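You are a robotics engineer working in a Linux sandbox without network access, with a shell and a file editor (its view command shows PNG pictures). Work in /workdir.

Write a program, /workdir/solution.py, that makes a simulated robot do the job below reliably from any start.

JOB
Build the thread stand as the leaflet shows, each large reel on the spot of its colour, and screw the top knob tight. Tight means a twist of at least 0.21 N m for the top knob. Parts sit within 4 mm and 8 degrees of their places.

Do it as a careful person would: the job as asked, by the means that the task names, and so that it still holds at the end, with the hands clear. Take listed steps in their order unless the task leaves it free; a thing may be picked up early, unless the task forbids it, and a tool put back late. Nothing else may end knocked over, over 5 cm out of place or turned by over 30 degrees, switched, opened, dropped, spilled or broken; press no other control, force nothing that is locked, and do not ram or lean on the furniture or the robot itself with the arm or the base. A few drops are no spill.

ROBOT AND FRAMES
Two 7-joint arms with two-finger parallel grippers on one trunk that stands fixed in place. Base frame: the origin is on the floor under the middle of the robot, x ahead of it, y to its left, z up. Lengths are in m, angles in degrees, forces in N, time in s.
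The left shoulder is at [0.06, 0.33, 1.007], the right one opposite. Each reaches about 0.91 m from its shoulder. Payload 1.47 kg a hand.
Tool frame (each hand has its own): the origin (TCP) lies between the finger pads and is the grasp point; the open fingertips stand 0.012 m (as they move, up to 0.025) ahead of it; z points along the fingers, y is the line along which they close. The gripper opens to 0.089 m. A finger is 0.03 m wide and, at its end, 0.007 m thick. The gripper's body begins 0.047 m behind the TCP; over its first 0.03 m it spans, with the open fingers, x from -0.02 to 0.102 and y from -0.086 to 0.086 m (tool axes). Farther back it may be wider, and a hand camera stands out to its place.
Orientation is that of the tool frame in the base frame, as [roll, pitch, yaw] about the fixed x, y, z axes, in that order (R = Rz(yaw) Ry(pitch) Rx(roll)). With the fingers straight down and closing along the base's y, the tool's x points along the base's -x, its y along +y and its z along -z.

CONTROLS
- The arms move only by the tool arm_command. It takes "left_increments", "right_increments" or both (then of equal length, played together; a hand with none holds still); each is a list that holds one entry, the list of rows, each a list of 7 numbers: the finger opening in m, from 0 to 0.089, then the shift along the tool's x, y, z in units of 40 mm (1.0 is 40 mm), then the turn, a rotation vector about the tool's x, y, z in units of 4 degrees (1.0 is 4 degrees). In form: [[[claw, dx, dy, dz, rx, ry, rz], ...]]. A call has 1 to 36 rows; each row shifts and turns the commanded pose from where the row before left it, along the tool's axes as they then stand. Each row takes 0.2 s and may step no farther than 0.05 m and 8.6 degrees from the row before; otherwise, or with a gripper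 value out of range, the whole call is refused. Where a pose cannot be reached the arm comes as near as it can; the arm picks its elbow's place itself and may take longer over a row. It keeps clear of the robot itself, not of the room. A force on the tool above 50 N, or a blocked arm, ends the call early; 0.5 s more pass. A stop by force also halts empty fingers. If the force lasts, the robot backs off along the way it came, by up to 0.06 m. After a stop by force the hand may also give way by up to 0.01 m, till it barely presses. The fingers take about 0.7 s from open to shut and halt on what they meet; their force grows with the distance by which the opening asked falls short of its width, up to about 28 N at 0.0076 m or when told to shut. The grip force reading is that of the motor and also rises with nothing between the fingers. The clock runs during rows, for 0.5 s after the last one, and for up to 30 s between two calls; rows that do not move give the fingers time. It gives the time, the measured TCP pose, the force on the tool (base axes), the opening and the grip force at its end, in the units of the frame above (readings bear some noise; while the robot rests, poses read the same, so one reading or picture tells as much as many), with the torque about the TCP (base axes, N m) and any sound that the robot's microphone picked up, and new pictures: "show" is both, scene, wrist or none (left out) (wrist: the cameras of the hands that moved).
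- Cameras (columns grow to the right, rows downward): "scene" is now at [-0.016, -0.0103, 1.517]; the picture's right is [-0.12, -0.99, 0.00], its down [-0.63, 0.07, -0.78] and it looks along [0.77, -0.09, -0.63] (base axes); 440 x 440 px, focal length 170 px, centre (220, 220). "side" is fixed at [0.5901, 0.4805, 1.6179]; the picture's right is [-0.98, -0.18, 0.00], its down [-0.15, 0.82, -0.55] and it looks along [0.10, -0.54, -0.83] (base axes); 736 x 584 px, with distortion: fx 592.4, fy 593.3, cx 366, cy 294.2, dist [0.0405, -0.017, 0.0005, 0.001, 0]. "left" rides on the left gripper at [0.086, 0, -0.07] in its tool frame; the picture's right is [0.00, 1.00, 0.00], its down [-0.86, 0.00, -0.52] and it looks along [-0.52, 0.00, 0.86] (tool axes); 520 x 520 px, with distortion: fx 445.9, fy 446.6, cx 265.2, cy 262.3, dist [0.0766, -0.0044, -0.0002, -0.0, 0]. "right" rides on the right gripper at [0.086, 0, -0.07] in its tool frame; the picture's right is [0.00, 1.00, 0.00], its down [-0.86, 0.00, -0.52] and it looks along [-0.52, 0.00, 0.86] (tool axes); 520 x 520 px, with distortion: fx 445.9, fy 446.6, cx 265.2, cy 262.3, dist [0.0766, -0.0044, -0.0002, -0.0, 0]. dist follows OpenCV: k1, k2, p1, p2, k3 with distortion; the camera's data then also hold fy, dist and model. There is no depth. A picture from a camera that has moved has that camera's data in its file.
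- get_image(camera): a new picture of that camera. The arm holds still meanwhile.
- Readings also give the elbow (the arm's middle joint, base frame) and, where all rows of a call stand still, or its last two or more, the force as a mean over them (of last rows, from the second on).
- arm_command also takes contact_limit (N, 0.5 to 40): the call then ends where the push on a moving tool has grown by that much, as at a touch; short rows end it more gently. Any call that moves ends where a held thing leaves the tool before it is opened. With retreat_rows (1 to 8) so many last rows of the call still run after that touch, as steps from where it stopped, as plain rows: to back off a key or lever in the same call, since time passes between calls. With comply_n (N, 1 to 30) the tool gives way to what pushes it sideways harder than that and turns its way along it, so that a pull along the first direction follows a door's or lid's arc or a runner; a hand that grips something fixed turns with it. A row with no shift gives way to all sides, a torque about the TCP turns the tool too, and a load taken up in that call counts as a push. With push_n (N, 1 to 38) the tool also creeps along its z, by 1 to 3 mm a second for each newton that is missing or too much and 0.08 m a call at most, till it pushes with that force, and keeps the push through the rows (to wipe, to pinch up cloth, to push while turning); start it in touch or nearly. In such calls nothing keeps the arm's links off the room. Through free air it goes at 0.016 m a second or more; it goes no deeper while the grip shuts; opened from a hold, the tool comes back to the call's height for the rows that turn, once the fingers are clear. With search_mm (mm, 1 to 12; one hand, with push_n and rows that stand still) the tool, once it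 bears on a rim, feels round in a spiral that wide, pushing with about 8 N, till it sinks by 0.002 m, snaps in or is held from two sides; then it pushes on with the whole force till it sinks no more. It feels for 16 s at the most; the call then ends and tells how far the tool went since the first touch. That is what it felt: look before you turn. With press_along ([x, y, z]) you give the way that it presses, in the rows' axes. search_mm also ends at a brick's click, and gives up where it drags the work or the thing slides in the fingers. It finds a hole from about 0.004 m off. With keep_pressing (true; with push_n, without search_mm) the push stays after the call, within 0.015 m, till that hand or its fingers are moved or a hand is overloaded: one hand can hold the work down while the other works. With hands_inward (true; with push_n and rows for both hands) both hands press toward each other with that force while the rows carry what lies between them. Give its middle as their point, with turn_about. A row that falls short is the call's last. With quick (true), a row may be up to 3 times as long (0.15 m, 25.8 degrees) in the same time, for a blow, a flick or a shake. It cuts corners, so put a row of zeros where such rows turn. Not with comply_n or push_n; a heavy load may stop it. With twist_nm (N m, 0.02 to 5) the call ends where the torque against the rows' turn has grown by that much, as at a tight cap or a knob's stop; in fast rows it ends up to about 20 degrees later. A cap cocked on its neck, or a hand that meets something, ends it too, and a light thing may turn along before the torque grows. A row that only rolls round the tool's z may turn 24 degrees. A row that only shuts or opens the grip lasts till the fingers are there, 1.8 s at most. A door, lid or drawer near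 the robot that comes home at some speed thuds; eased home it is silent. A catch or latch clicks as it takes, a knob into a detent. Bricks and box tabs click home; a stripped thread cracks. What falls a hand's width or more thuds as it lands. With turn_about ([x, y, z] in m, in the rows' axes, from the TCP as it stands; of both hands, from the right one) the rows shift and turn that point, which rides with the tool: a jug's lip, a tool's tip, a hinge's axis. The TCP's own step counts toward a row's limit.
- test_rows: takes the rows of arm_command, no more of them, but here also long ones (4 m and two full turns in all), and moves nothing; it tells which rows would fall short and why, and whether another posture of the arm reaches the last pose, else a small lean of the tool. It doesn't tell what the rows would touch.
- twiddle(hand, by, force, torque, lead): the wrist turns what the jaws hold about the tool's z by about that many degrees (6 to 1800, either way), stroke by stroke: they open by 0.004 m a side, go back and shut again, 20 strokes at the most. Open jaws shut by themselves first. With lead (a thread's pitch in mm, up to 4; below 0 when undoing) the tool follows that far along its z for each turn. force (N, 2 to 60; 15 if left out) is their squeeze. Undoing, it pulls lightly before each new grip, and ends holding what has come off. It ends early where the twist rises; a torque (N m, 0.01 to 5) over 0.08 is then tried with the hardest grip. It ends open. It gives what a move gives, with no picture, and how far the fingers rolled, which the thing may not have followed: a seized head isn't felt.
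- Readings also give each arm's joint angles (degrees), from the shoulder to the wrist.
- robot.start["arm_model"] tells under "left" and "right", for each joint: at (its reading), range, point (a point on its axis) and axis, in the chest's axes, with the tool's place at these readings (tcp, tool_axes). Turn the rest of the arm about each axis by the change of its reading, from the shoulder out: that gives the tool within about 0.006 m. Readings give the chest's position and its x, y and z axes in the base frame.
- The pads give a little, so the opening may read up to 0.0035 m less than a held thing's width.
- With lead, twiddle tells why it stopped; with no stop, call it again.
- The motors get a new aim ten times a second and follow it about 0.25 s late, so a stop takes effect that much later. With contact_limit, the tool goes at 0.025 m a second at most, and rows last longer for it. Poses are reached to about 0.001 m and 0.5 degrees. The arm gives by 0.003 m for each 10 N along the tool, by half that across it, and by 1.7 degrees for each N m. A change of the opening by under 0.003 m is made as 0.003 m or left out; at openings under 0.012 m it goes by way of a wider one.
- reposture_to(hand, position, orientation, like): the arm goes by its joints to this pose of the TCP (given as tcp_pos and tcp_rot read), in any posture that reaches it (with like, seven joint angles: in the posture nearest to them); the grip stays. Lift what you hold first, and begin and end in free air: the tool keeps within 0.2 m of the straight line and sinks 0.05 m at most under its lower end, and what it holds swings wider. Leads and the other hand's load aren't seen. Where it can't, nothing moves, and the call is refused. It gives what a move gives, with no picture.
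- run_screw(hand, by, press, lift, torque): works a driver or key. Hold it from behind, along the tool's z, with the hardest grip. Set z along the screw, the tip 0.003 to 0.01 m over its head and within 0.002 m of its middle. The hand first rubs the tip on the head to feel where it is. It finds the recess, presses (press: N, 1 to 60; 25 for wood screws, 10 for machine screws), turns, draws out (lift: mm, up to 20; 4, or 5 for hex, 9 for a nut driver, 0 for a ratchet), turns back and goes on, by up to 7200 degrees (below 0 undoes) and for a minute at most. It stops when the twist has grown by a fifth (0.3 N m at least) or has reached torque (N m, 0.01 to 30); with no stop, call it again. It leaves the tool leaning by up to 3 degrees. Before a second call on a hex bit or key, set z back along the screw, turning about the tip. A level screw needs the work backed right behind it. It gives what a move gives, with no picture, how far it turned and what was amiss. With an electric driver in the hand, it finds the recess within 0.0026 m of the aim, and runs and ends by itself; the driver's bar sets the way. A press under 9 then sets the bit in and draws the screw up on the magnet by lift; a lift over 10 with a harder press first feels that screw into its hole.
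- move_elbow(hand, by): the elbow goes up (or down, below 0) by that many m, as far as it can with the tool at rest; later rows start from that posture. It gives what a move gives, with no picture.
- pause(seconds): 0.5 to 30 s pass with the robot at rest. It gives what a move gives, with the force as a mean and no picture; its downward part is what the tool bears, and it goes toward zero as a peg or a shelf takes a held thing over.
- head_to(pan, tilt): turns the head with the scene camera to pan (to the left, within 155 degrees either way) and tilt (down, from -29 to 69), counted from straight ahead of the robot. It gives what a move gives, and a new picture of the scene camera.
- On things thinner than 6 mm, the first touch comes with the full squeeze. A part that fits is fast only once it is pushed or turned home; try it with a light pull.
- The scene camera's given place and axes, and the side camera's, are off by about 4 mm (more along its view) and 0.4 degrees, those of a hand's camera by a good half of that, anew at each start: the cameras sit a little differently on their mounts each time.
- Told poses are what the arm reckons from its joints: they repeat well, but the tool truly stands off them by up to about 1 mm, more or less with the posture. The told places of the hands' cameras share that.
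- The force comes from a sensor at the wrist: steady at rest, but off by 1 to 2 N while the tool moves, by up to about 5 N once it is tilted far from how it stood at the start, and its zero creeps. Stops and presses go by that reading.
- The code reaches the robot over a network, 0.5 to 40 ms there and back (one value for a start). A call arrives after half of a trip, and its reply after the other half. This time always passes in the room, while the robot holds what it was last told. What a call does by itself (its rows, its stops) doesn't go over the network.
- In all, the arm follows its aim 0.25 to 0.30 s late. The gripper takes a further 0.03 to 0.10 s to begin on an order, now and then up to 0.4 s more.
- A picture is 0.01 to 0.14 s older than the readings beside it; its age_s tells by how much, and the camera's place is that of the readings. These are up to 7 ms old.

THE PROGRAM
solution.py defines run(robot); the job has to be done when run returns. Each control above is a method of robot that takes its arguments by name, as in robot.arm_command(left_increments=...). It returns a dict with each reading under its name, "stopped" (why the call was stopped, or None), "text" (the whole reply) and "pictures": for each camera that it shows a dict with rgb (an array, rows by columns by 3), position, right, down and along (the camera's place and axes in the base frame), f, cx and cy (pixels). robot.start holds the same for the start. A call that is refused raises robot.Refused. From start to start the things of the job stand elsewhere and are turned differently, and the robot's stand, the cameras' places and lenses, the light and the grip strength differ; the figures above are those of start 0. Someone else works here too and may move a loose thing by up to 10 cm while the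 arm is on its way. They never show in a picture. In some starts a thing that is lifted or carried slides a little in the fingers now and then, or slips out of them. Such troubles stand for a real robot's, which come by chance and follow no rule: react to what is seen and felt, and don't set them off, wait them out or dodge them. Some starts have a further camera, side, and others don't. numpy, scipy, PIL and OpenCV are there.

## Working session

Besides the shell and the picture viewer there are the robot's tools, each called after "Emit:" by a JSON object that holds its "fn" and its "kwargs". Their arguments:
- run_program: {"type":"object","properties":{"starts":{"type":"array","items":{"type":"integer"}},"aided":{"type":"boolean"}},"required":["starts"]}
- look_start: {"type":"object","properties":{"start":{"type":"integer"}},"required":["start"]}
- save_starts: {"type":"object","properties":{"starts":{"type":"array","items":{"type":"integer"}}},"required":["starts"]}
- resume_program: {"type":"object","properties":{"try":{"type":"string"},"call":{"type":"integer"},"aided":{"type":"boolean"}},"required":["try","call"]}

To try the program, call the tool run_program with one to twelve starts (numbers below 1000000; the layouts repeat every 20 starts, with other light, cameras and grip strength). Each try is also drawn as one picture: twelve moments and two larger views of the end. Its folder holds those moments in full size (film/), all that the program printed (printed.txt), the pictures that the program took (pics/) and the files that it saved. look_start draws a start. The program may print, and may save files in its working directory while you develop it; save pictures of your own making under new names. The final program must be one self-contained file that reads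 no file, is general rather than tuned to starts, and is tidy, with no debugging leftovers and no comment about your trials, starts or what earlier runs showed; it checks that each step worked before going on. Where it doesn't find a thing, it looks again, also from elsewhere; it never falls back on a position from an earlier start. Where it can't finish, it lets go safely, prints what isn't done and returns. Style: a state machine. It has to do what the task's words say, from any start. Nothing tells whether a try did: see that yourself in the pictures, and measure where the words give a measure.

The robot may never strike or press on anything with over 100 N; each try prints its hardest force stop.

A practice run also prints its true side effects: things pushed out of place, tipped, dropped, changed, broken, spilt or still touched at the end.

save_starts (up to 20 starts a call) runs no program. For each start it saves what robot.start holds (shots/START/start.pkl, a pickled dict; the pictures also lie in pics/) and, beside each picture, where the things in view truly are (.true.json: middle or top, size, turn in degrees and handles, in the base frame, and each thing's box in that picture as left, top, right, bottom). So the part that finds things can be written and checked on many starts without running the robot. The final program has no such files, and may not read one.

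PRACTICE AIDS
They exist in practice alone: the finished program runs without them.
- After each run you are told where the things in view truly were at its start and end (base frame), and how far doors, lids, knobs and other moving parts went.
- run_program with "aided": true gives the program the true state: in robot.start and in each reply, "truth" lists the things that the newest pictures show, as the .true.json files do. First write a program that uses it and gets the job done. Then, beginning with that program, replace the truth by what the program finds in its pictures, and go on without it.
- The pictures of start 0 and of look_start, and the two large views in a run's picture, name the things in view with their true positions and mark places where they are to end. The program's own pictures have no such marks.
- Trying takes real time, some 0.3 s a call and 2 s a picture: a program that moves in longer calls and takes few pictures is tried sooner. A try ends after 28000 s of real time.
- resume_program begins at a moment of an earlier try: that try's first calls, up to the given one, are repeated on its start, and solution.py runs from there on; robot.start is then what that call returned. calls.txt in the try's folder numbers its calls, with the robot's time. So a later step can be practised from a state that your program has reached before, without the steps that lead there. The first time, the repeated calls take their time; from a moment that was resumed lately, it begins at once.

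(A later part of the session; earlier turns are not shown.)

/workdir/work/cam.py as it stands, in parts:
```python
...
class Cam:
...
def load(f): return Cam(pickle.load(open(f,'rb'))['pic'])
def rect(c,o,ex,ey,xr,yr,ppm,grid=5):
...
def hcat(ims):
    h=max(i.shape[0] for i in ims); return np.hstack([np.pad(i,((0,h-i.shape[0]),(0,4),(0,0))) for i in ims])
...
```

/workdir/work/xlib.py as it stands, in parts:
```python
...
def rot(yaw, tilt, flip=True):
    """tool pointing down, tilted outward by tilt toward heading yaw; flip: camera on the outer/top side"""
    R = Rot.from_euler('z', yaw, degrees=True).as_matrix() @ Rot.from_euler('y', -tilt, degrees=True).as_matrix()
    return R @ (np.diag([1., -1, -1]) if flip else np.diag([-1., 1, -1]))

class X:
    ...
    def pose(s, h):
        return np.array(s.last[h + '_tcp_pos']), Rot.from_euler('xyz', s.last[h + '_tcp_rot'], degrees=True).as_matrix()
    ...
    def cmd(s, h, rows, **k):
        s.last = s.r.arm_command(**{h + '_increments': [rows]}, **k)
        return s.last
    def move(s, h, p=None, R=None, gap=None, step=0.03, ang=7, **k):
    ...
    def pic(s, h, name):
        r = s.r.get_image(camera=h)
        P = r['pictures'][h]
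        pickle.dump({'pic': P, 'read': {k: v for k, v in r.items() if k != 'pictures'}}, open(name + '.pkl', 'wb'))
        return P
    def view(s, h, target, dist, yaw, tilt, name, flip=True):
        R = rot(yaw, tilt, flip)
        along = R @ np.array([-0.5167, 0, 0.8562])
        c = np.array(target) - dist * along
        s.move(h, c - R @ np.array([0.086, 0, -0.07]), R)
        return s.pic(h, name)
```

View /workdir/work/a.png

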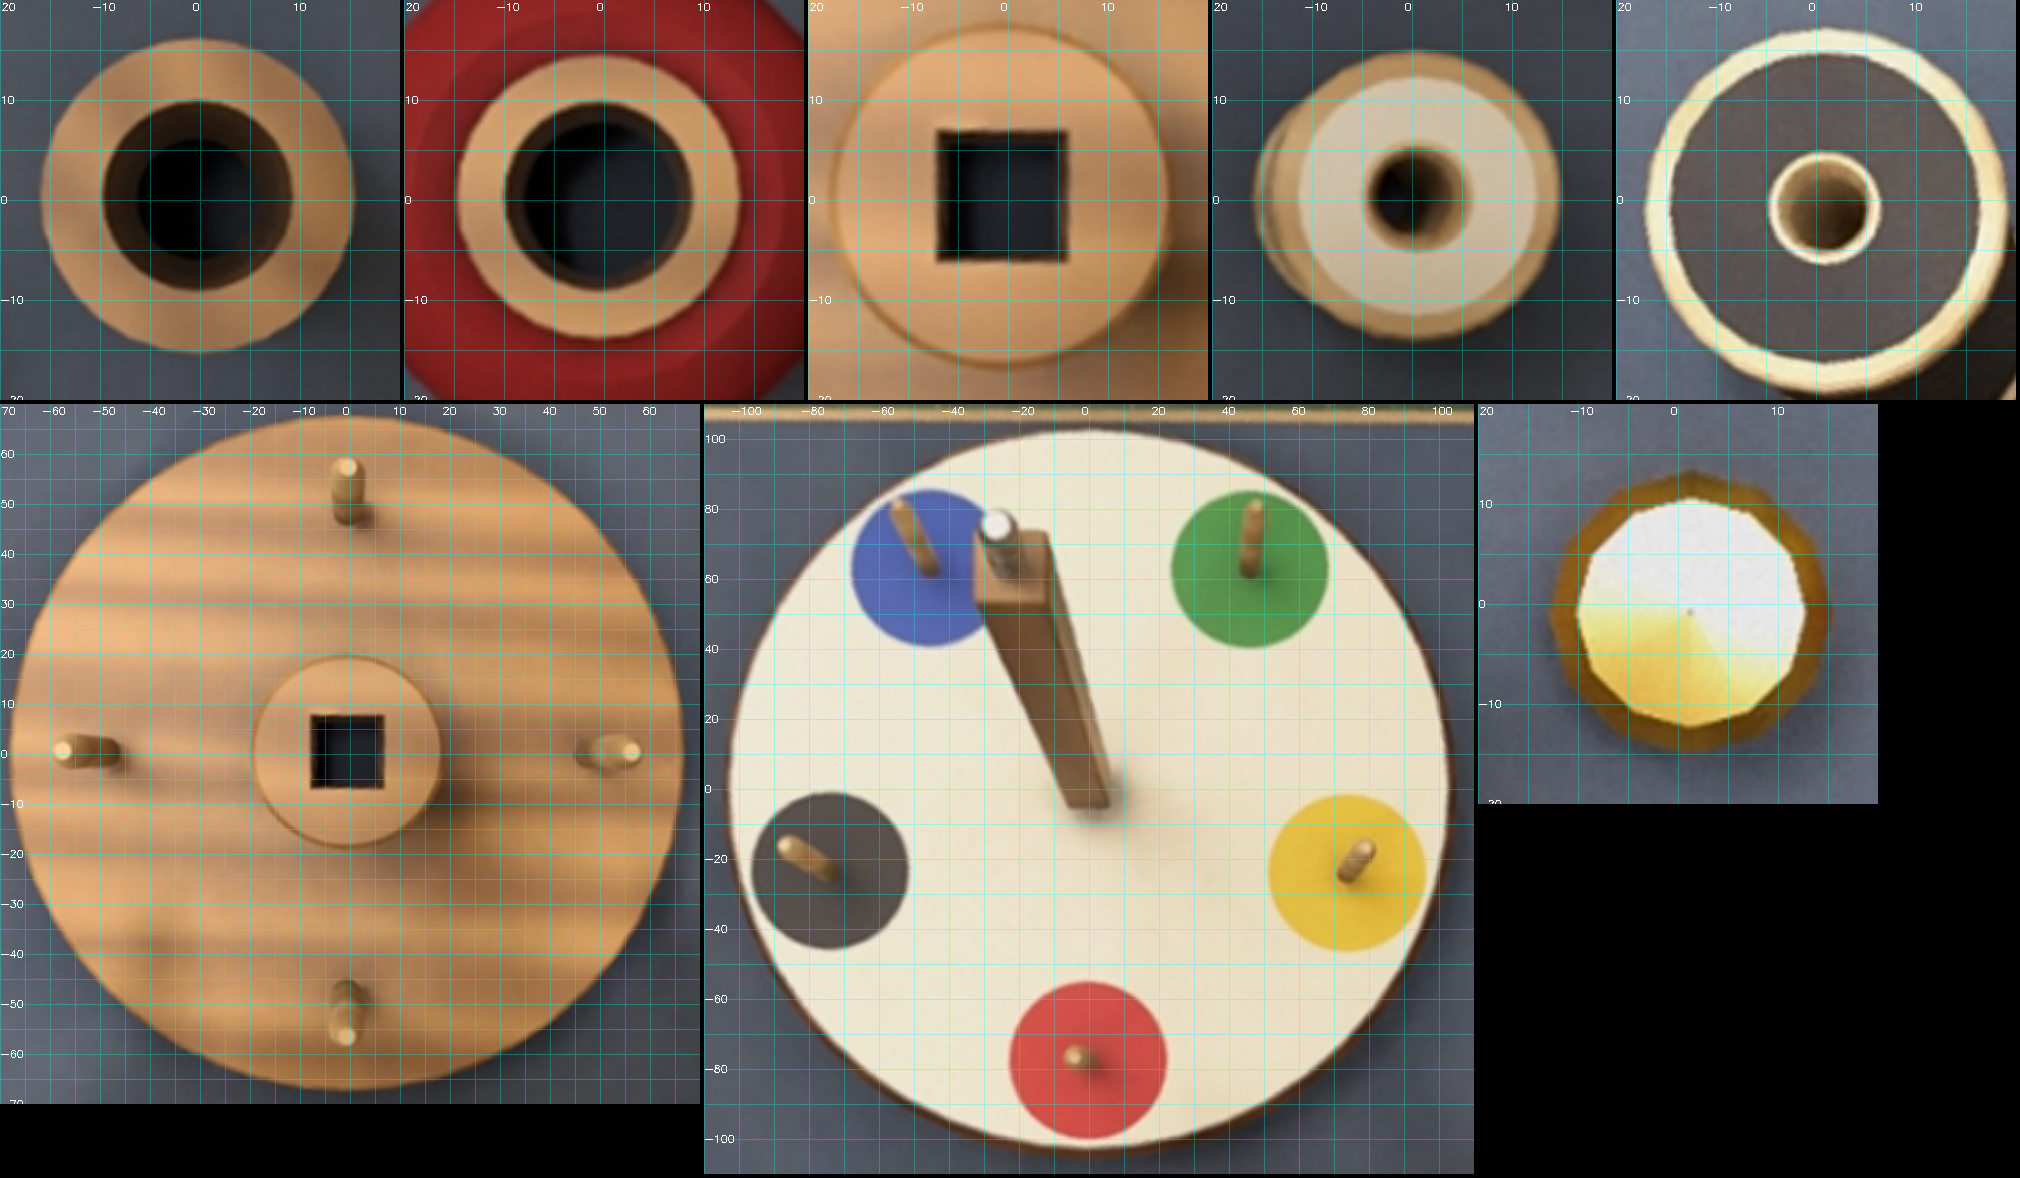

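```bash
cd /workdir; cat > work/e3.py <<'EOF'
def run(robot):
    x = X(robot)
    for h in ('left', 'right'):
        y = 0.3 if h == 'left' else -0.3
        x.last = robot.reposture_to(hand=h, position=[0.55, y, 1.05], orientation=list(Rot.from_matrix(rot(0, 30)).as_euler('xyz', degrees=True)), like=[0, 0, 0, 100, 0, 50, 0])
    # left camera looks horizontally to the right
    x.move('left', [0.55, 0.16, 1.05], rot(-90, 90))
    x.move('left', [0.55, 0.16, 1.08], rot(-90, 121))
    x.move('right', [0.55, -0.2, 1.04], rot(0, 0))
    x.pic('left', 'h_side')
    x.move('right', [0.55, -0.2, 1.04], rot(-90, 0))
    x.pic('left', 'h_back89')
    for g in (0.06, 0.036, 0.0):
        x.move('right', gap=g); x.move('right')
        x.pic('left', 'h_back%d' % (g * 1000))
    x.move('right', [0.55, -0.2, 1.04], rot(90, 0), gap=0.05)
    x.pic('left', 'h_front')
    x.move('right', [0.55, -0.2, 1.04], rot(0, 0), gap=0.036)
    x.pic('left', 'h_side36')
    x.move('left', [0.55, 0.3, 1.05], rot(0, 30))
    x.move('right', [0.665, -0.04, 0.98], rot(25, 50))
    def step(d, n=1, still=0):
        p, R = x.pose('right')
        x.cmd('right', [[0.036] + list(R.T @ np.array(d) / 40 / n) + [0, 0, 0]] * n + [[0.036, 0, 0, 0, 0, 0, 0]] * still)
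        q, Q = x.pose('right')
        print('step', d, np.round((q - p) * 1000, 1), np.round(Rot.from_matrix(Q @ R.T).as_rotvec(degrees=True), 2), x.last['right_ft_force'])
    step([0, 0, 0], 3)
    for d in ([0.3, 0, 0],) * 4 + ([-0.3, 0, 0],) * 4 + ([0, 0.3, 0],) * 4 + ([0, -0.5, 0],) * 4 + ([0, 0, -2],) * 3 + ([0, 0, 2],) * 3 + ([0, 0, -10],) * 4 + ([0, 0, 0],) * 2:
        step(d)
    import time
    p, R = x.pose('right')
    for d in ([0.05, 0, 0], [0.15, 0, 0], [0.3, 0, 0]):
        t = time.time()
        r = robot.test_rows(right_increments=[[[0.036] + list(R.T @ np.array(d) / 0.04) + [0, 0, 0]]])
        print(r.keys(), r['text'], time.time() - t)
EOF
cat work/xlib.py work/e3.py > solution.py
```

```text
(no output)
```

Emit:
{"fn": "run_program", "kwargs": {"starts": [0]}}

```text
start 0: the program ran to its end; ended at 62 s after 55 calls; force stops 0; side effects: none; picture: runs/005_start0/film.png
truly, at the start (base frame, m): red cotton reel middle [0.625, 0.205, 0.774], turned -90.0 degrees; yellow cotton reel middle [0.71, 0.13, 0.774], turned -90.0 degrees; green cotton reel middle [0.625, 0.13, 0.774], turned -90.0 degrees; blue cotton reel middle [0.71, 0.28, 0.774], turned -90.0 degrees; black cotton reel middle [0.71, 0.205, 0.774], turned -90.0 degrees; turned column middle [0.765, -0.37, 0.786], turned -90.0 degrees; upper tier middle [0.73, -0.255, 0.772], turned -90.0 degrees; small cream reel middle [0.605, -0.205, 0.766], turned -90.0 degrees; small cream reel middle [0.605, -0.265, 0.766], turned -90.0 degrees; small cream reel middle [0.605, -0.325, 0.766], turned -90.0 degrees; small cream reel middle [0.605, -0.385, 0.766], turned -90.0 degrees; red pincushion middle [0.685, -0.385, 0.767], turned -90.0 degrees; top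 knob middle [0.625, 0.28, 0.76], turned -90.0 degrees
truly, at the end (base frame, m): red cotton reel middle [0.625, 0.205, 0.774], turned -90.0 degrees; yellow cotton reel middle [0.71, 0.13, 0.774], turned -90.0 degrees; green cotton reel middle [0.625, 0.13, 0.774], turned -90.0 degrees; blue cotton reel middle [0.71, 0.28, 0.774], turned -90.0 degrees; black cotton reel middle [0.71, 0.205, 0.774], turned -90.0 degrees; turned column middle [0.765, -0.37, 0.786], turned -90.0 degrees; upper tier middle [0.73, -0.255, 0.772], turned -90.0 degrees; small cream reel middle [0.605, -0.205, 0.766], turned -90.0 degrees; small cream reel middle [0.605, -0.265, 0.766], turned -90.0 degrees; small cream reel middle [0.605, -0.325, 0.766], turned -90.0 degrees; small cream reel middle [0.605, -0.385, 0.766], turned -90.0 degrees; red pincushion middle [0.685, -0.385, 0.767], turned -90.0 degrees; top knob middle [0.625, 0.28, 0.76], turned -90.0 degrees; blue felt board middle [0.74, -0.05, 0.744], turned -90.0 degrees; thread stand base middle [0.8, -0.05, 0.842], turned -90.0 degrees; thread stand leaflet middle [1.077, -0.051, 0.873], turned -95.0 degrees
g 0.35 F [0.1, -0.4, 0.2] T [0.06, 0.01, 0.04] gap 0.0888 0.1 q [3.5, -18.1, 0.6, 133.2, -3.7, 35.0, 6.8] None
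move right t 39.4 [ 0.665 -0.04   0.98 ] err mm [ 0.3 -0.6  0.4] deg 0.39 F [-0.2, 0.3, 0.2] T [-0.04, 0.01, -0.03] gap 0.036 0.0 q [26.9, 17.4, -1.5, 118.1, -0.9, -5.5, 1.9] None
step [0, 0, 0] [ 0.  -0.2  0.1] [0.06 0.03 0.08] [0.1, 0.3, -0.1]
step [0.3, 0, 0] [0. 0. 0.] [0. 0. 0.] [0.2, 0.4, -0.3]
step [0.3, 0, 0] [ 1.   0.  -0.2] [0. 0. 0.] [0.2, 0.2, -0.3]
step [0.3, 0, 0] [0.  0.  0.1] [0. 0. 0.] [0.1, 0.1, -0.4]
step [0.3, 0, 0] [0. 0. 0.] [0. 0. 0.] [0.1, 0.2, -0.3]
step [-0.3, 0, 0] [0. 0. 0.] [0. 0. 0.] [0.2, 0.2, -0.2]
step [-0.3, 0, 0] [0. 0. 0.] [0. 0. 0.] [0.1, 0.1, -0.3]
step [-0.3, 0, 0] [0. 0. 0.] [0. 0. 0.] [0.2, 0.1, -0.3]
step [-0.3, 0, 0] [-1.3  0.1  0.4] [0. 0. 0.] [0.4, 0.5, -0.3]
step [0, 0.3, 0] [ 0.1 -0.2 -0.1] [0. 0. 0.] [0.3, 0.5, -0.3]
step [0, 0.3, 0] [0. 0. 0.] [0. 0. 0.] [0.3, 0.4, -0.3]
step [0, 0.3, 0] [ 0.1  1.1 -0.2] [0. 0. 0.] [0.1, 0.4, -0.3]
step [0, 0.3, 0] [ 0.  -0.1  0.1] [0. 0. 0.] [0.2, 0.5, -0.4]
step [0, -0.5, 0] [0. 0. 0.] [0. 0. 0.] [0.2, 0.5, -0.2]
step [0, -0.5, 0] [ 0.  -0.9 -0.2] [0. 0. 0.] [0.1, 0.4, -0.1]
step [0, -0.5, 0] [0.  0.1 0. ] [0. 0. 0.] [0.1, 0.5, -0.2]
step [0, -0.5, 0] [ 0.  -0.9  0. ] [0. 0. 0.] [0.2, 0.2, -0.2]
step [0, 0, -2] [-0.2 -0.5 -2.1] [0. 0. 0.] [0.3, 0.4, -0.1]
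step [0, 0, -2] [-0.1  0.2 -2.3] [0. 0. 0.] [0.3, 0.4, -0.2]
step [0, 0, -2] [ 0.   0.  -1.8] [0. 0. 0.] [0.2, 0.3, 0.0]
step [0, 0, 2] [ 0.3 -0.1  2. ] [0. 0. 0.] [0.0, 0.5, -0.2]
step [0, 0, 2] [0.2 0.  2.3] [0. 0. 0.] [0.2, 0.2, -0.3]
step [0, 0, 2] [ 0.  -0.2  2. ] [0. 0. 0.] [0.2, 0.0, -0.4]
step [0, 0, -10] [ -0.1   0.2 -10.6] [0. 0. 0.] [0.5, 0.1, -0.2]
step [0, 0, -10] [  0.3   0.1 -10.2] [0. 0. 0.] [0.1, 0.3, -0.5]
step [0, 0, -10] [ 0.2  0.  -9. ] [0. 0. 0.] [0.7, 0.7, -0.4]
step [0, 0, -10] [ -0.2  -0.1 -10.2] [0. 0. 0.] [-0.2, 0.5, 0.3]
step [0, 0, 0] [-0.5 -0.2 -0.5] [0. 0. 0.] [0.3, 0.3, -0.3]
step [0, 0, 0] [0. 0. 0.] [0. 0. 0.] [0.4, 0.3, -0.1]
dict_keys(['stopped', 'text', 'every row is in reach', 'pictures']) every row is in reach 0.1516880989074707
dict_keys(['stopped', 'text', 'every row is in reach', 'pictures']) every row is in reach 0.13547372817993164
dict_keys(['stopped', 'text', 'right hand would fall short', 'pictures']) right hand would fall short: row 1 (row 1: the arm is stretched; short by 0.069 m and 0.0 degrees; no clear posture reaches the last pose from here) 0.9161121845245361
```

```bash
cd /workdir; cat > work/m3.py <<'EOF'
import sys; sys.path.insert(0,'work')
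from cam import *
from scipy.spatial.transform import Rotation as Rot
A='runs/005_start0/'
ims=[]
for n,ax in (('h_side36',0),('h_back89',1),('h_back36',1),('h_front',1)):
    d=pickle.load(open(A+n+'.pkl','rb')); r=d['read']
    R=Rot.from_euler('xyz',r['right_tcp_rot'],degrees=True).as_matrix()
    print(n,r['right_finger_gap'],r['right_tcp_pos'],d['pic']['position'])
    ims.append(rect(Cam(d['pic']),r['right_tcp_pos'],R[:,ax],-R[:,2],(-100,130) if ax==0 else (-95,95),(-35,290),2.5,10))
cv2.imwrite('work/a.png',hcat(ims))
EOF
python3 work/m3.py
```

```text
Traceback (most recent call last):
  File "/workdir/work/m3.py", line 8, in <module>
    R=Rot.from_euler('xyz',r['right_tcp_rot'],degrees=True).as_matrix()
                           ~^^^^^^^^^^^^^^^^^
KeyError: 'right_tcp_rot'
```

View /workdir/work/a.png

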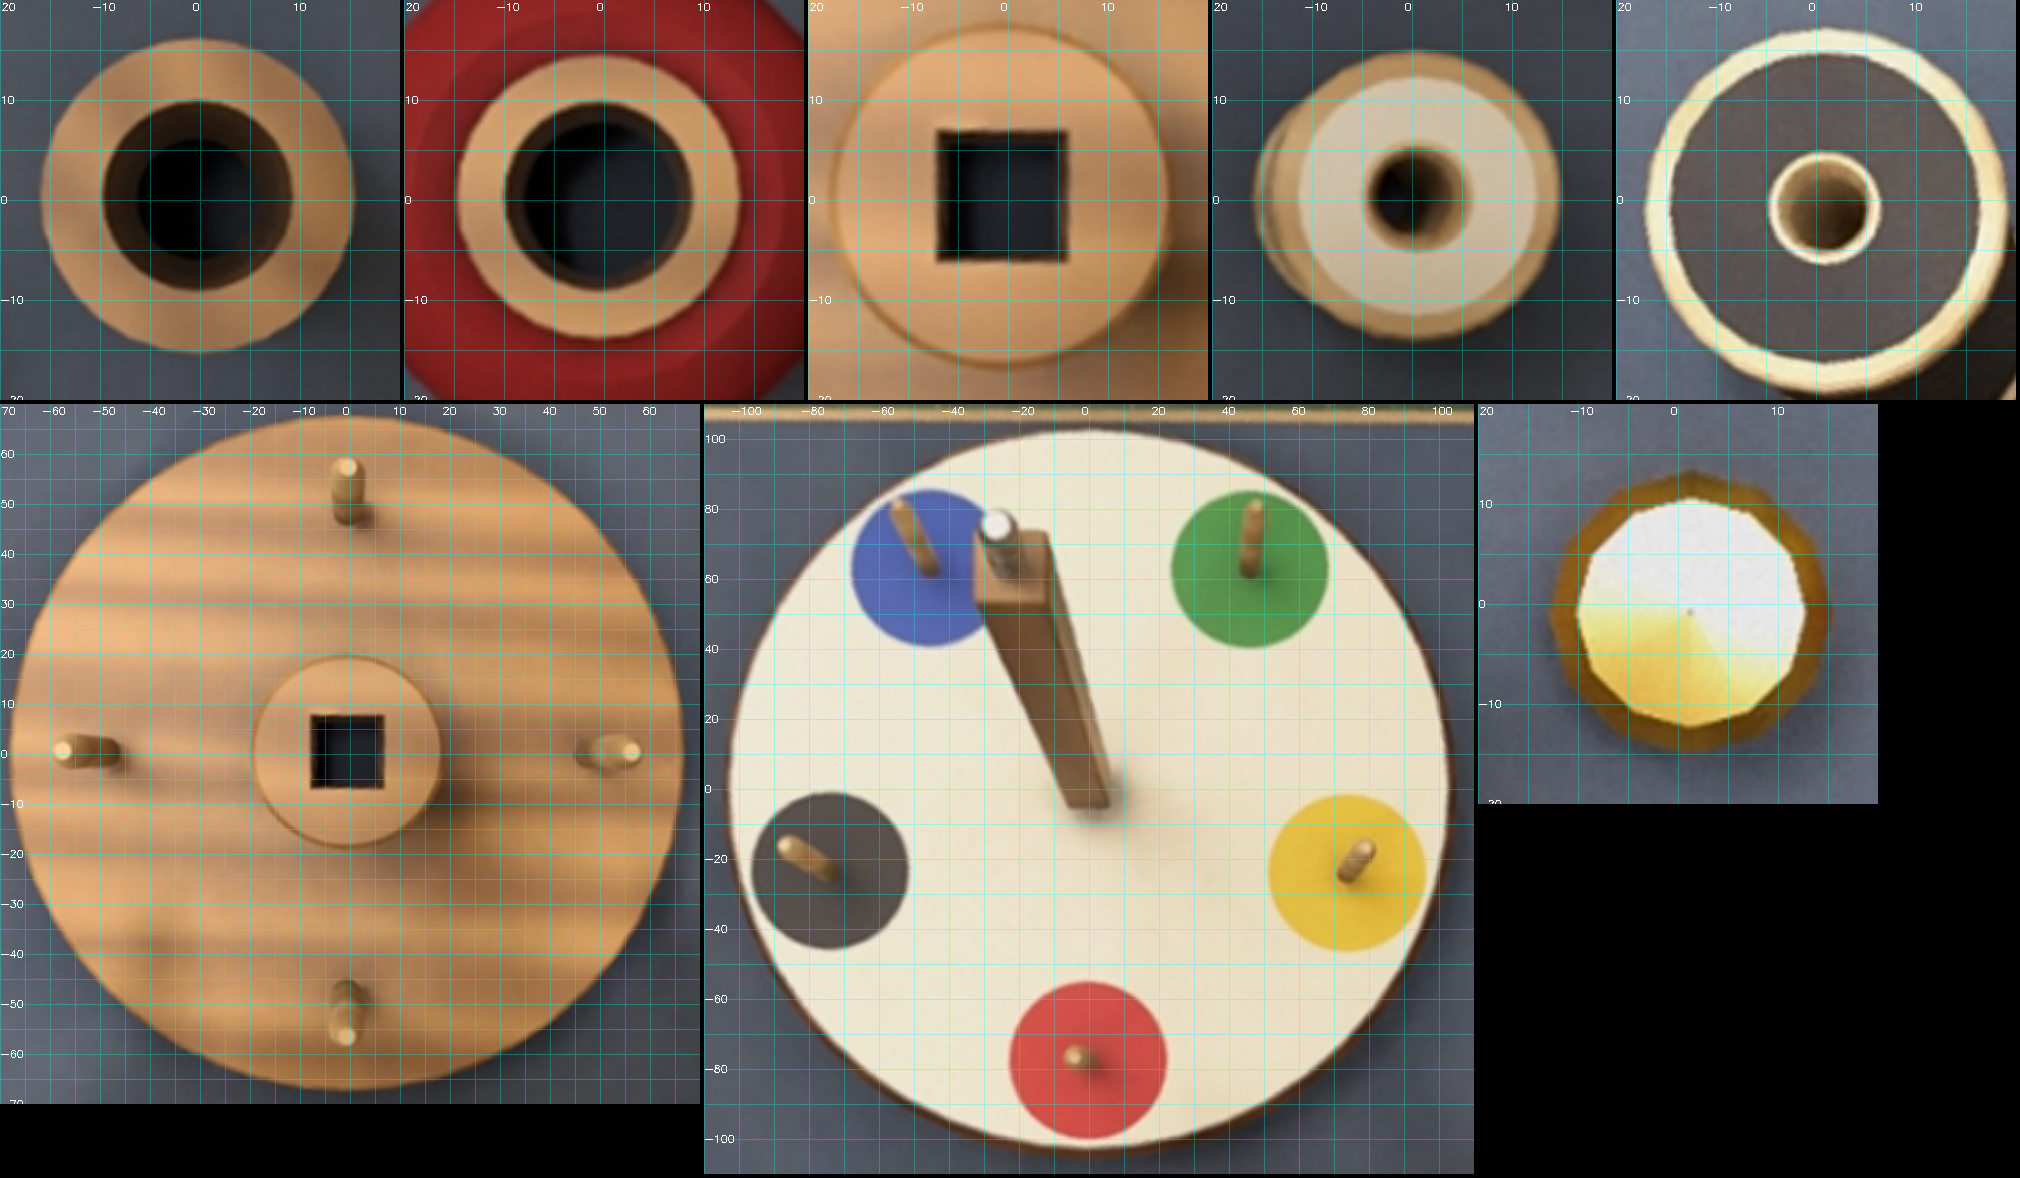

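```bash
cd /workdir; cat > work/m3.py <<'EOF'
import sys; sys.path.insert(0,'work')
from cam import *
from xlib import rot
A='runs/005_start0/'
ims=[]
for n,ax,yaw in (('h_side36',0,0),('h_back89',1,-90),('h_back36',1,-90),('h_front',1,90)):
    d=pickle.load(open(A+n+'.pkl','rb'))
    R=rot(yaw,0)
    ims.append(rect(Cam(d['pic']),[0.55,-0.2,1.04],R[:,ax],-R[:,2],(-100,130) if ax==0 else (-95,95),(-35,270),2.3,10))
print(d['read'])
cv2.imwrite('work/a.png',hcat(ims))
EOF
python3 work/m3.py
```

```text
{'stopped': None, 'text': 'taken', 'taken': ''}
```

View /workdir/work/a.png

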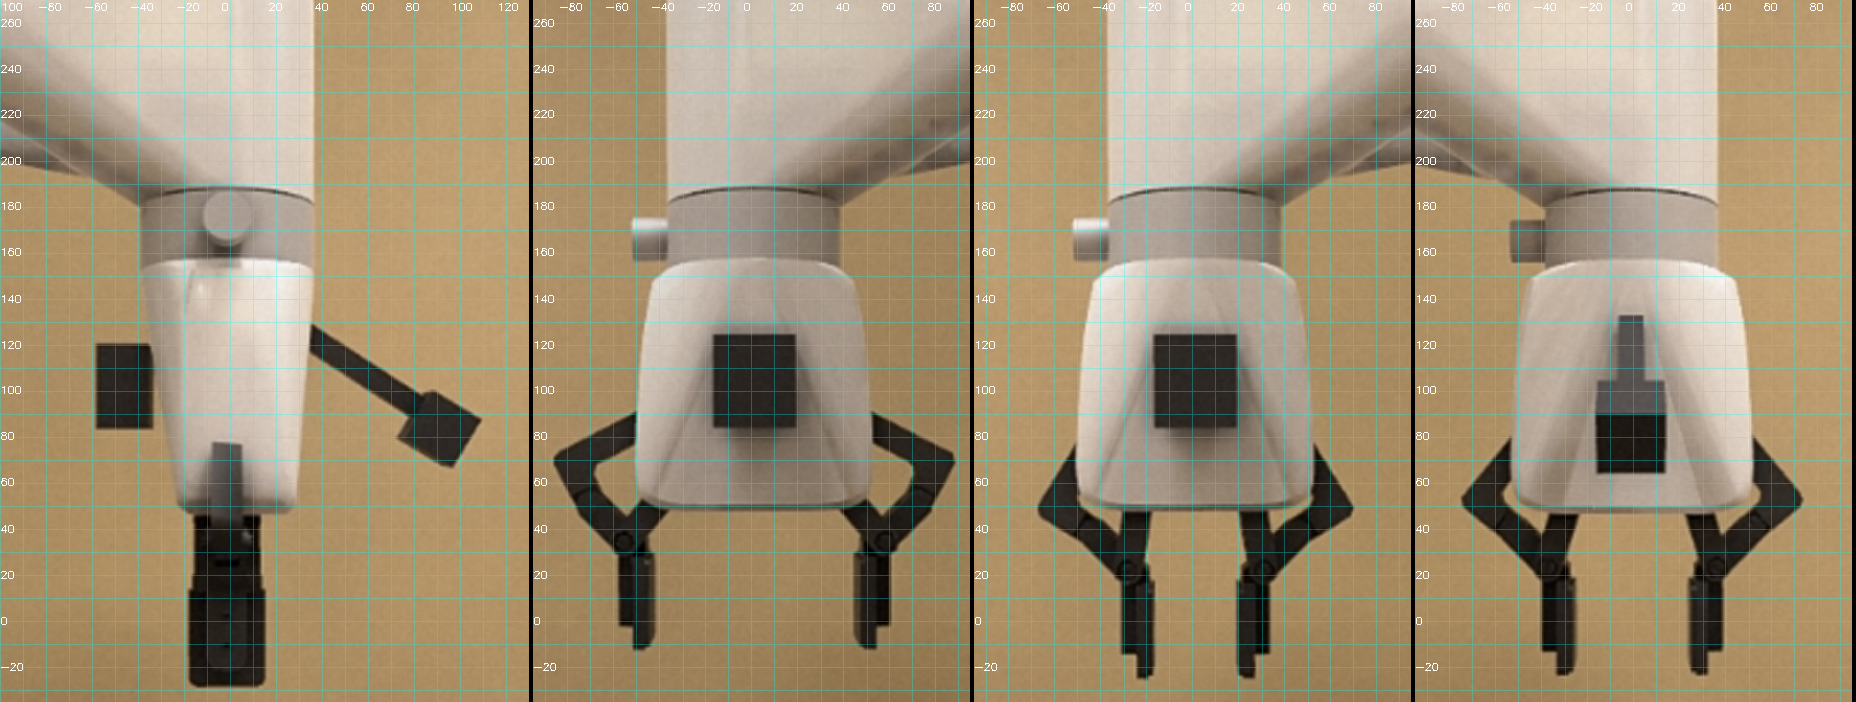

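```bash
cd /workdir
cat >> work/xlib.py <<'EOF'

class Y(X):
    """keeps the commanded pose"""
    def __init__(s, robot):
        X.__init__(s, robot); s.aim = {h: X.pose(s, h) for h in ('left', 'right')}
    def sync(s, h): s.aim[h] = X.pose(s, h)
    def pic(s, h, name):
        P = s.r.get_image(camera=h)['pictures'][h]
        pickle.dump({'pic': P, 'read': {k: v for k, v in s.last.items() if k != 'pictures'}}, open(name + '.pkl', 'wb'))
    def move(s, h, p=None, R=None, gap=None, step=0.03, ang=7, still=0, quiet=False, **k):
        p0, R0 = s.aim[h]
        p = p0 if p is None else np.array(p, float); R = R0 if R is None else R
        if gap is not None: s.gap[h] = gap
        rows = s.rows(p0, R0, p, R, s.gap[h], step, ang) + [[float(s.gap[h])] + [0] * 6] * still
        s.aim[h] = (p, R)
        for i in range(0, len(rows), 36):
            s.cmd(h, rows[i:i + 36], **k)
            if s.last['stopped']: break
        if s.last['stopped'] or 'push_n' in k: s.sync(h)
        p1, R1 = s.pose(h)
        if not quiet or s.last['stopped']:
            print(' ', h[0], s.last['t'], np.round(p1, 4), 'err', np.round((p1 - p) * 1000, 1), round(np.degrees(Rot.from_matrix(R.T @ R1).magnitude()), 2),
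              'F', s.last[h + '_ft_force'], 'gap', s.last[h + '_finger_gap'], s.last[h + '_grip_force'], 'q', np.round(s.last[h + '_joint angles']).astype(int), s.last['stopped'],
              [l for l in s.last['text'].split('\n') if not l.startswith(('t:', 'left', 'right', 'chest', 'head'))])
        return s.last
EOF
cat > work/e4.py <<'EOF'
Z = 0.749
def gpose(xy, ztop, depth, yaw, tilt):
    t = np.radians(tilt); u = 0.010 * np.sin(t)
    v = min((0.0245 - u * np.sin(t)) / np.cos(t), (0.015 + u * np.cos(t)) / max(np.sin(t), 1e-6))
    d = np.array([np.cos(np.radians(yaw)), np.sin(np.radians(yaw))])
    return np.r_[np.array(xy) - u * d, ztop - depth + v], rot(yaw, tilt)
up = np.array([0, 0, 1.])
def pick(x, h, name, xy, H, w, depth, yaw, tilt, safe):
    print('pick', name)
    p, R = gpose(xy, Z + H, depth, yaw, tilt)
    x.move(h, np.r_[x.aim[h][0][:2], max(safe, x.aim[h][0][2])], quiet=True)
    x.move(h, np.r_[p[:2], safe], R, gap=w + 0.016, quiet=True)
    x.move(h, p + 0.04 * up, quiet=True)
    x.pic(h, name + '_pre')
    x.move(h, p, step=0.01, contact_limit=5)
    x.move(h, gap=0.0, still=2)
    x.move(h, p + 0.02 * up, step=0.01)
    x.pic(h, name + '_held')
def place(x, h, name, xy, zseat, ztip, H, w, depth, yaw, tilt, safe, search=False):
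    print('place', name)
    p, R = gpose(xy, Z + zseat + H, depth, yaw, tilt)
    x.move(h, np.r_[x.aim[h][0][:2], safe], quiet=True)
    x.move(h, np.r_[p[:2], safe], R, quiet=True)
    x.move(h, p + (ztip - zseat + 0.006) * up)
    x.pic(h, name + '_hover')
    r = x.move(h, p - 0.004 * up, step=0.005, contact_limit=4)
    if x.pose(h)[0][2] > p[2] + 0.005:
        x.pic(h, name + '_stuck')
        x.move(h, still=2, push_n=8, search_mm=4, press_along=list(map(float, R.T @ -up)))
        r = x.move(h, np.r_[x.aim[h][0][:2], p[2] - 0.004], step=0.005, contact_limit=4)
    print('   above seat', x.pose(h)[0][2] - p[2])
    x.move(h, gap=w + 0.012, still=1)
    x.pic(h, name + '_free')
    x.move(h, np.r_[x.aim[h][0][:2], safe] , quiet=True)
def run(robot):
    x = Y(robot)
    for h in ('left', 'right'):
        y = 0.3 if h == 'left' else -0.3
        x.last = robot.reposture_to(hand=h, position=[0.55, y, 1.05], orientation=list(Rot.from_matrix(rot(0, 30)).as_euler('xyz', degrees=True)), like=[0, 0, 0, 100, 0, 50, 0])
        x.sync(h)
    B = np.array([0.665, -0.04])
    p, R = gpose([0.8, -0.05], Z + 0.125, 0.025, 0, 50)
    x.move('right', p + [-0.06, 0, 0.12], R, gap=0.04, quiet=True)
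    x.move('right', p + [-0.06, 0, 0.0], quiet=True)
    x.move('right', p, step=0.01)
    x.move('right', gap=0, still=2)
    x.move('right', p + 0.004 * up, still=2)
    p2, R = gpose(B, Z + 0.125, 0.025, 0, 50)
    x.move('right', p2 + 0.004 * up, step=0.01)
    x.move('right', p2, still=2)
    x.move('right', gap=0.04, still=1)
    x.move('right', p2 + [-0.06, 0, 0.0], quiet=True)
    x.move('right', p2 + [-0.06, 0, 0.15], quiet=True)
    x.view('right', np.r_[B, 0.77], 0.36, 20, 31, 'base_top')
    peg = lambda a, r: B + r * np.array([np.cos(np.radians(a)), np.sin(np.radians(a))])
    pick(x, 'right', 'green', [0.625, 0.13], 0.05, 0.036, 0.025, 20, 47, 1.03)
    place(x, 'right', 'green', peg(-36, 0.078), 0.022, 0.06, 0.05, 0.036, 0.025, 60, 47, 1.03)
    x.move('right', [0.55, -0.3, 1.05], rot(0, 30), quiet=True)
    for n, xy, y0, a, y1, tilt in (('red', [0.625, 0.205], -10, 180, -30, 47), ('yellow', [0.71, 0.13], -10, 252, 0, 47), ('blue', [0.71, 0.28], 0, 36, -65, 30), ('black', [0.71, 0.205], -10, 108, -40, 47)):
        pick(x, 'left', n, xy, 0.05, 0.036, 0.025, y0, tilt, 1.03 if n != 'yellow' else 1.0)
        place(x, 'left', n, peg(a, 0.078), 0.022, 0.06, 0.05, 0.036, 0.025, y1, tilt, 1.0)
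    x.move('left', [0.55, 0.3, 1.05], rot(0, 30), quiet=True)
    pick(x, 'right', 'column', [0.765, -0.37], 0.075, 0.03, 0.022, 0, 47, 1.0)
    place(x, 'right', 'column', B, 0.022, 0.186, 0.075, 0.03, 0.022, 25, 47, 1.04)
    pick(x, 'right', 'tier', [0.73, -0.255], 0.038, 0.034, 0.018, 15, 47, 1.0)
    place(x, 'right', 'tier', B, 0.097, 0.186, 0.038, 0.034, 0.018, 15, 47, 1.02)
    x.view('right', np.r_[B, 0.86], 0.25, 20, 31, 'tier_on')
    for i, (a, y1) in enumerate(((0, 85), (90, 0), (270, 45), (180, 10))):
        pick(x, 'right', 'small%d' % i, [0.605, -0.205 - 0.06 * i], 0.034, 0.028, 0.02, 0, 35, 1.0)
        place(x, 'right', 'small%d' % i, peg(a, 0.0485), 0.113, 0.143, 0.034, 0.028, 0.02, y1, 35, 1.0)
    pick(x, 'right', 'cushion', [0.685, -0.385], 0.036, 0.054, 0.030, 0, 47, 1.0)
    place(x, 'right', 'cushion', B, 0.135, 0.186, 0.036, 0.054, 0.030, 0, 47, 1.0)
    x.view('right', np.r_[B, 0.9], 0.22, 20, 31, 'cushion_on')
    x.move('right', [0.55, -0.3, 1.05], rot(0, 30), quiet=True)
    pick(x, 'left', 'knob0', [0.625, 0.28], 0.022, 0.028, 0.019, 0, 0, 0.9)
    place(x, 'left', 'knob0', [0.585, 0.12], 0.0, 0.01, 0.022, 0.028, 0.019, 60, 0, 0.84)
    x.move('left', [0.55, 0.3, 1.05], rot(0, 30), quiet=True)
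    x.move('right', [0.55, -0.1, 1.05], rot(0, 30), quiet=True)
EOF
cat work/xlib.py work/e4.py > solution.py
```

```text
(no output)
```

Emit:
{"fn": "run_program", "kwargs": {"starts": [0]}}

```text
start 0: the program ran to its end; ended at 452 s after 264 calls; force stops 0; side effects: none; picture: runs/006_start0/film.png
truly, at the start (base frame, m): red cotton reel middle [0.625, 0.205, 0.774], turned -90.0 degrees; yellow cotton reel middle [0.71, 0.13, 0.774], turned -90.0 degrees; green cotton reel middle [0.625, 0.13, 0.774], turned -90.0 degrees; blue cotton reel middle [0.71, 0.28, 0.774], turned -90.0 degrees; black cotton reel middle [0.71, 0.205, 0.774], turned -90.0 degrees; turned column middle [0.765, -0.37, 0.786], turned -90.0 degrees; upper tier middle [0.73, -0.255, 0.772], turned -90.0 degrees; small cream reel middle [0.605, -0.205, 0.766], turned -90.0 degrees; small cream reel middle [0.605, -0.265, 0.766], turned -90.0 degrees; small cream reel middle [0.605, -0.325, 0.766], turned -90.0 degrees; small cream reel middle [0.605, -0.385, 0.766], turned -90.0 degrees; red pincushion middle [0.685, -0.385, 0.767], turned -90.0 degrees; top knob middle [0.625, 0.28, 0.76], turned -90.0 degrees
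truly, at the end (base frame, m): red cotton reel middle [0.584, -0.04, 0.798], turned -108.0 degrees; yellow cotton reel middle [0.683, -0.069, 0.79], turned -44.0 degrees; green cotton reel middle [0.721, -0.087, 0.798], turned -56.0 degrees; blue cotton reel middle [0.722, 0.001, 0.798], turned -153.0 degrees; black cotton reel middle [0.637, 0.031, 0.798], turned -106.0 degrees; turned column middle [0.659, -0.042, 0.81], turned -66.0 degrees; upper tier middle [0.66, -0.042, 0.871], turned -94.0 degrees; small cream reel middle [0.792, 0.107, 0.762], turned -38.0 degrees; small cream reel middle [0.663, 0.005, 0.881], turned -99.0 degrees; small cream reel middle [0.599, -0.327, 0.766], turned -145.0 degrees; small cream reel middle [0.612, -0.038, 0.881], turned -86.0 degrees; red pincushion middle [0.66, -0.043, 0.904], turned -90.0 degrees; top knob middle [0.585, 0.119, 0.76], turned -30.0 degrees; thread stand base middle [0.66, -0.042, 0.842], turned -91.0 degrees; blue felt board middle [0.74, -0.05, 0.744], turned -90.0 degrees
 on the tool changed by as much as was asked; the commanded pose now lies on the row's line, as far along as the tool got"]
  r 421.7 [ 0.6521 -0.0424  0.9176] err [ -4.5  -5.4 -47.2] 1.08 F [0.3, 0.2, 0.9] gap 0.054 27.5 q [ 55  25 -32 111 -61  11  88] stopped in row 3 (right hand): it sank and bears again, or is held from two sides; the commanded pose is now the measured one ['the right tool went since the first touch: [-0.005, -0.0047, -0.0345]', 'stopped in row 3 (right hand): it sank and bears again, or is held from two sides; the commanded pose is now the measured one']
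  r 422.7 [ 0.6521 -0.0424  0.9176] err [0.  0.  4.3] 0.1 F [0.1, 0.2, 0.7] gap 0.054 28.2 q [ 55  25 -32 111 -61  11  88] stopped in row 1 (right hand): the force on the tool changed by as much as was asked; the commanded pose now lies on the row's line, as far along as the tool got ["stopped in row 1 (right hand): the force on the tool changed by as much as was asked; the commanded pose now lies on the row's line, as far along as the tool got"]
   above seat 0.0002701044828959942
  r 423.9 [ 0.6521 -0.0427  0.9178] err [ 0.  -0.3  0.2] 0.0 F [0.0, -1.3, 0.7] gap 0.066 0.1 q [ 55  25 -32 111 -61  11  88] None []
  r 426.8 [ 0.6296 -0.0531  1.0159] err [-0.4 -0.4  0.2] 0.22 F [0.4, -0.3, 0.0] gap 0.066 0.0 q [ 32  10  -6 109  -5  30  10] None []
pick knob0
  l 435.2 [0.6249 0.2789 0.7776] err [-0.1 -1.1  1.1] 0.37 F [0.3, 0.3, 0.2] gap 0.0444 0.1 q [ -6  33  12 105 -10  42  12] None []
  l 436.5 [0.6247 0.2788 0.7774] err [-0.3 -1.2  0.9] 0.37 F [0.1, 0.2, 0.1] gap 0.028 27.8 q [ -6  33  12 105 -10  42  12] None []
  l 437.7 [0.6246 0.2792 0.797 ] err [-0.4 -0.8  0.5] 0.37 F [0.1, 0.3, -0.5] gap 0.028 27.8 q [ -6  31  13 105  -9  45  11] None []
place knob0
  l 442.0 [0.5849 0.1184 0.7937] err [-0.1 -1.6  1.2] 0.44 F [0.1, 0.0, 0.2] gap 0.028 27.9 q [ 17  31   6 105  -4  44  85] None []
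  l 443.8 [0.585  0.1188 0.7771] err [ 0.  -1.2  4.6] 0.44 F [0.0, 0.3, 0.7] gap 0.028 27.5 q [ 15  33   8 105  -6  42  86] stopped in row 5 (left hand): the force on the tool changed by as much as was asked; the commanded pose now lies on the row's line, as far along as the tool got ["stopped in row 5 (left hand): the force on the tool changed by as much as was asked; the commanded pose now lies on the row's line, as far along as the tool got"]
   above seat 0.0006000000000000449
  l 445.0 [0.585  0.1188 0.7771] err [0. 0. 0.] 0.0 F [0.1, 0.2, 0.5] gap 0.04 0.0 q [ 15  33   8 105  -6  42  86] None []
```

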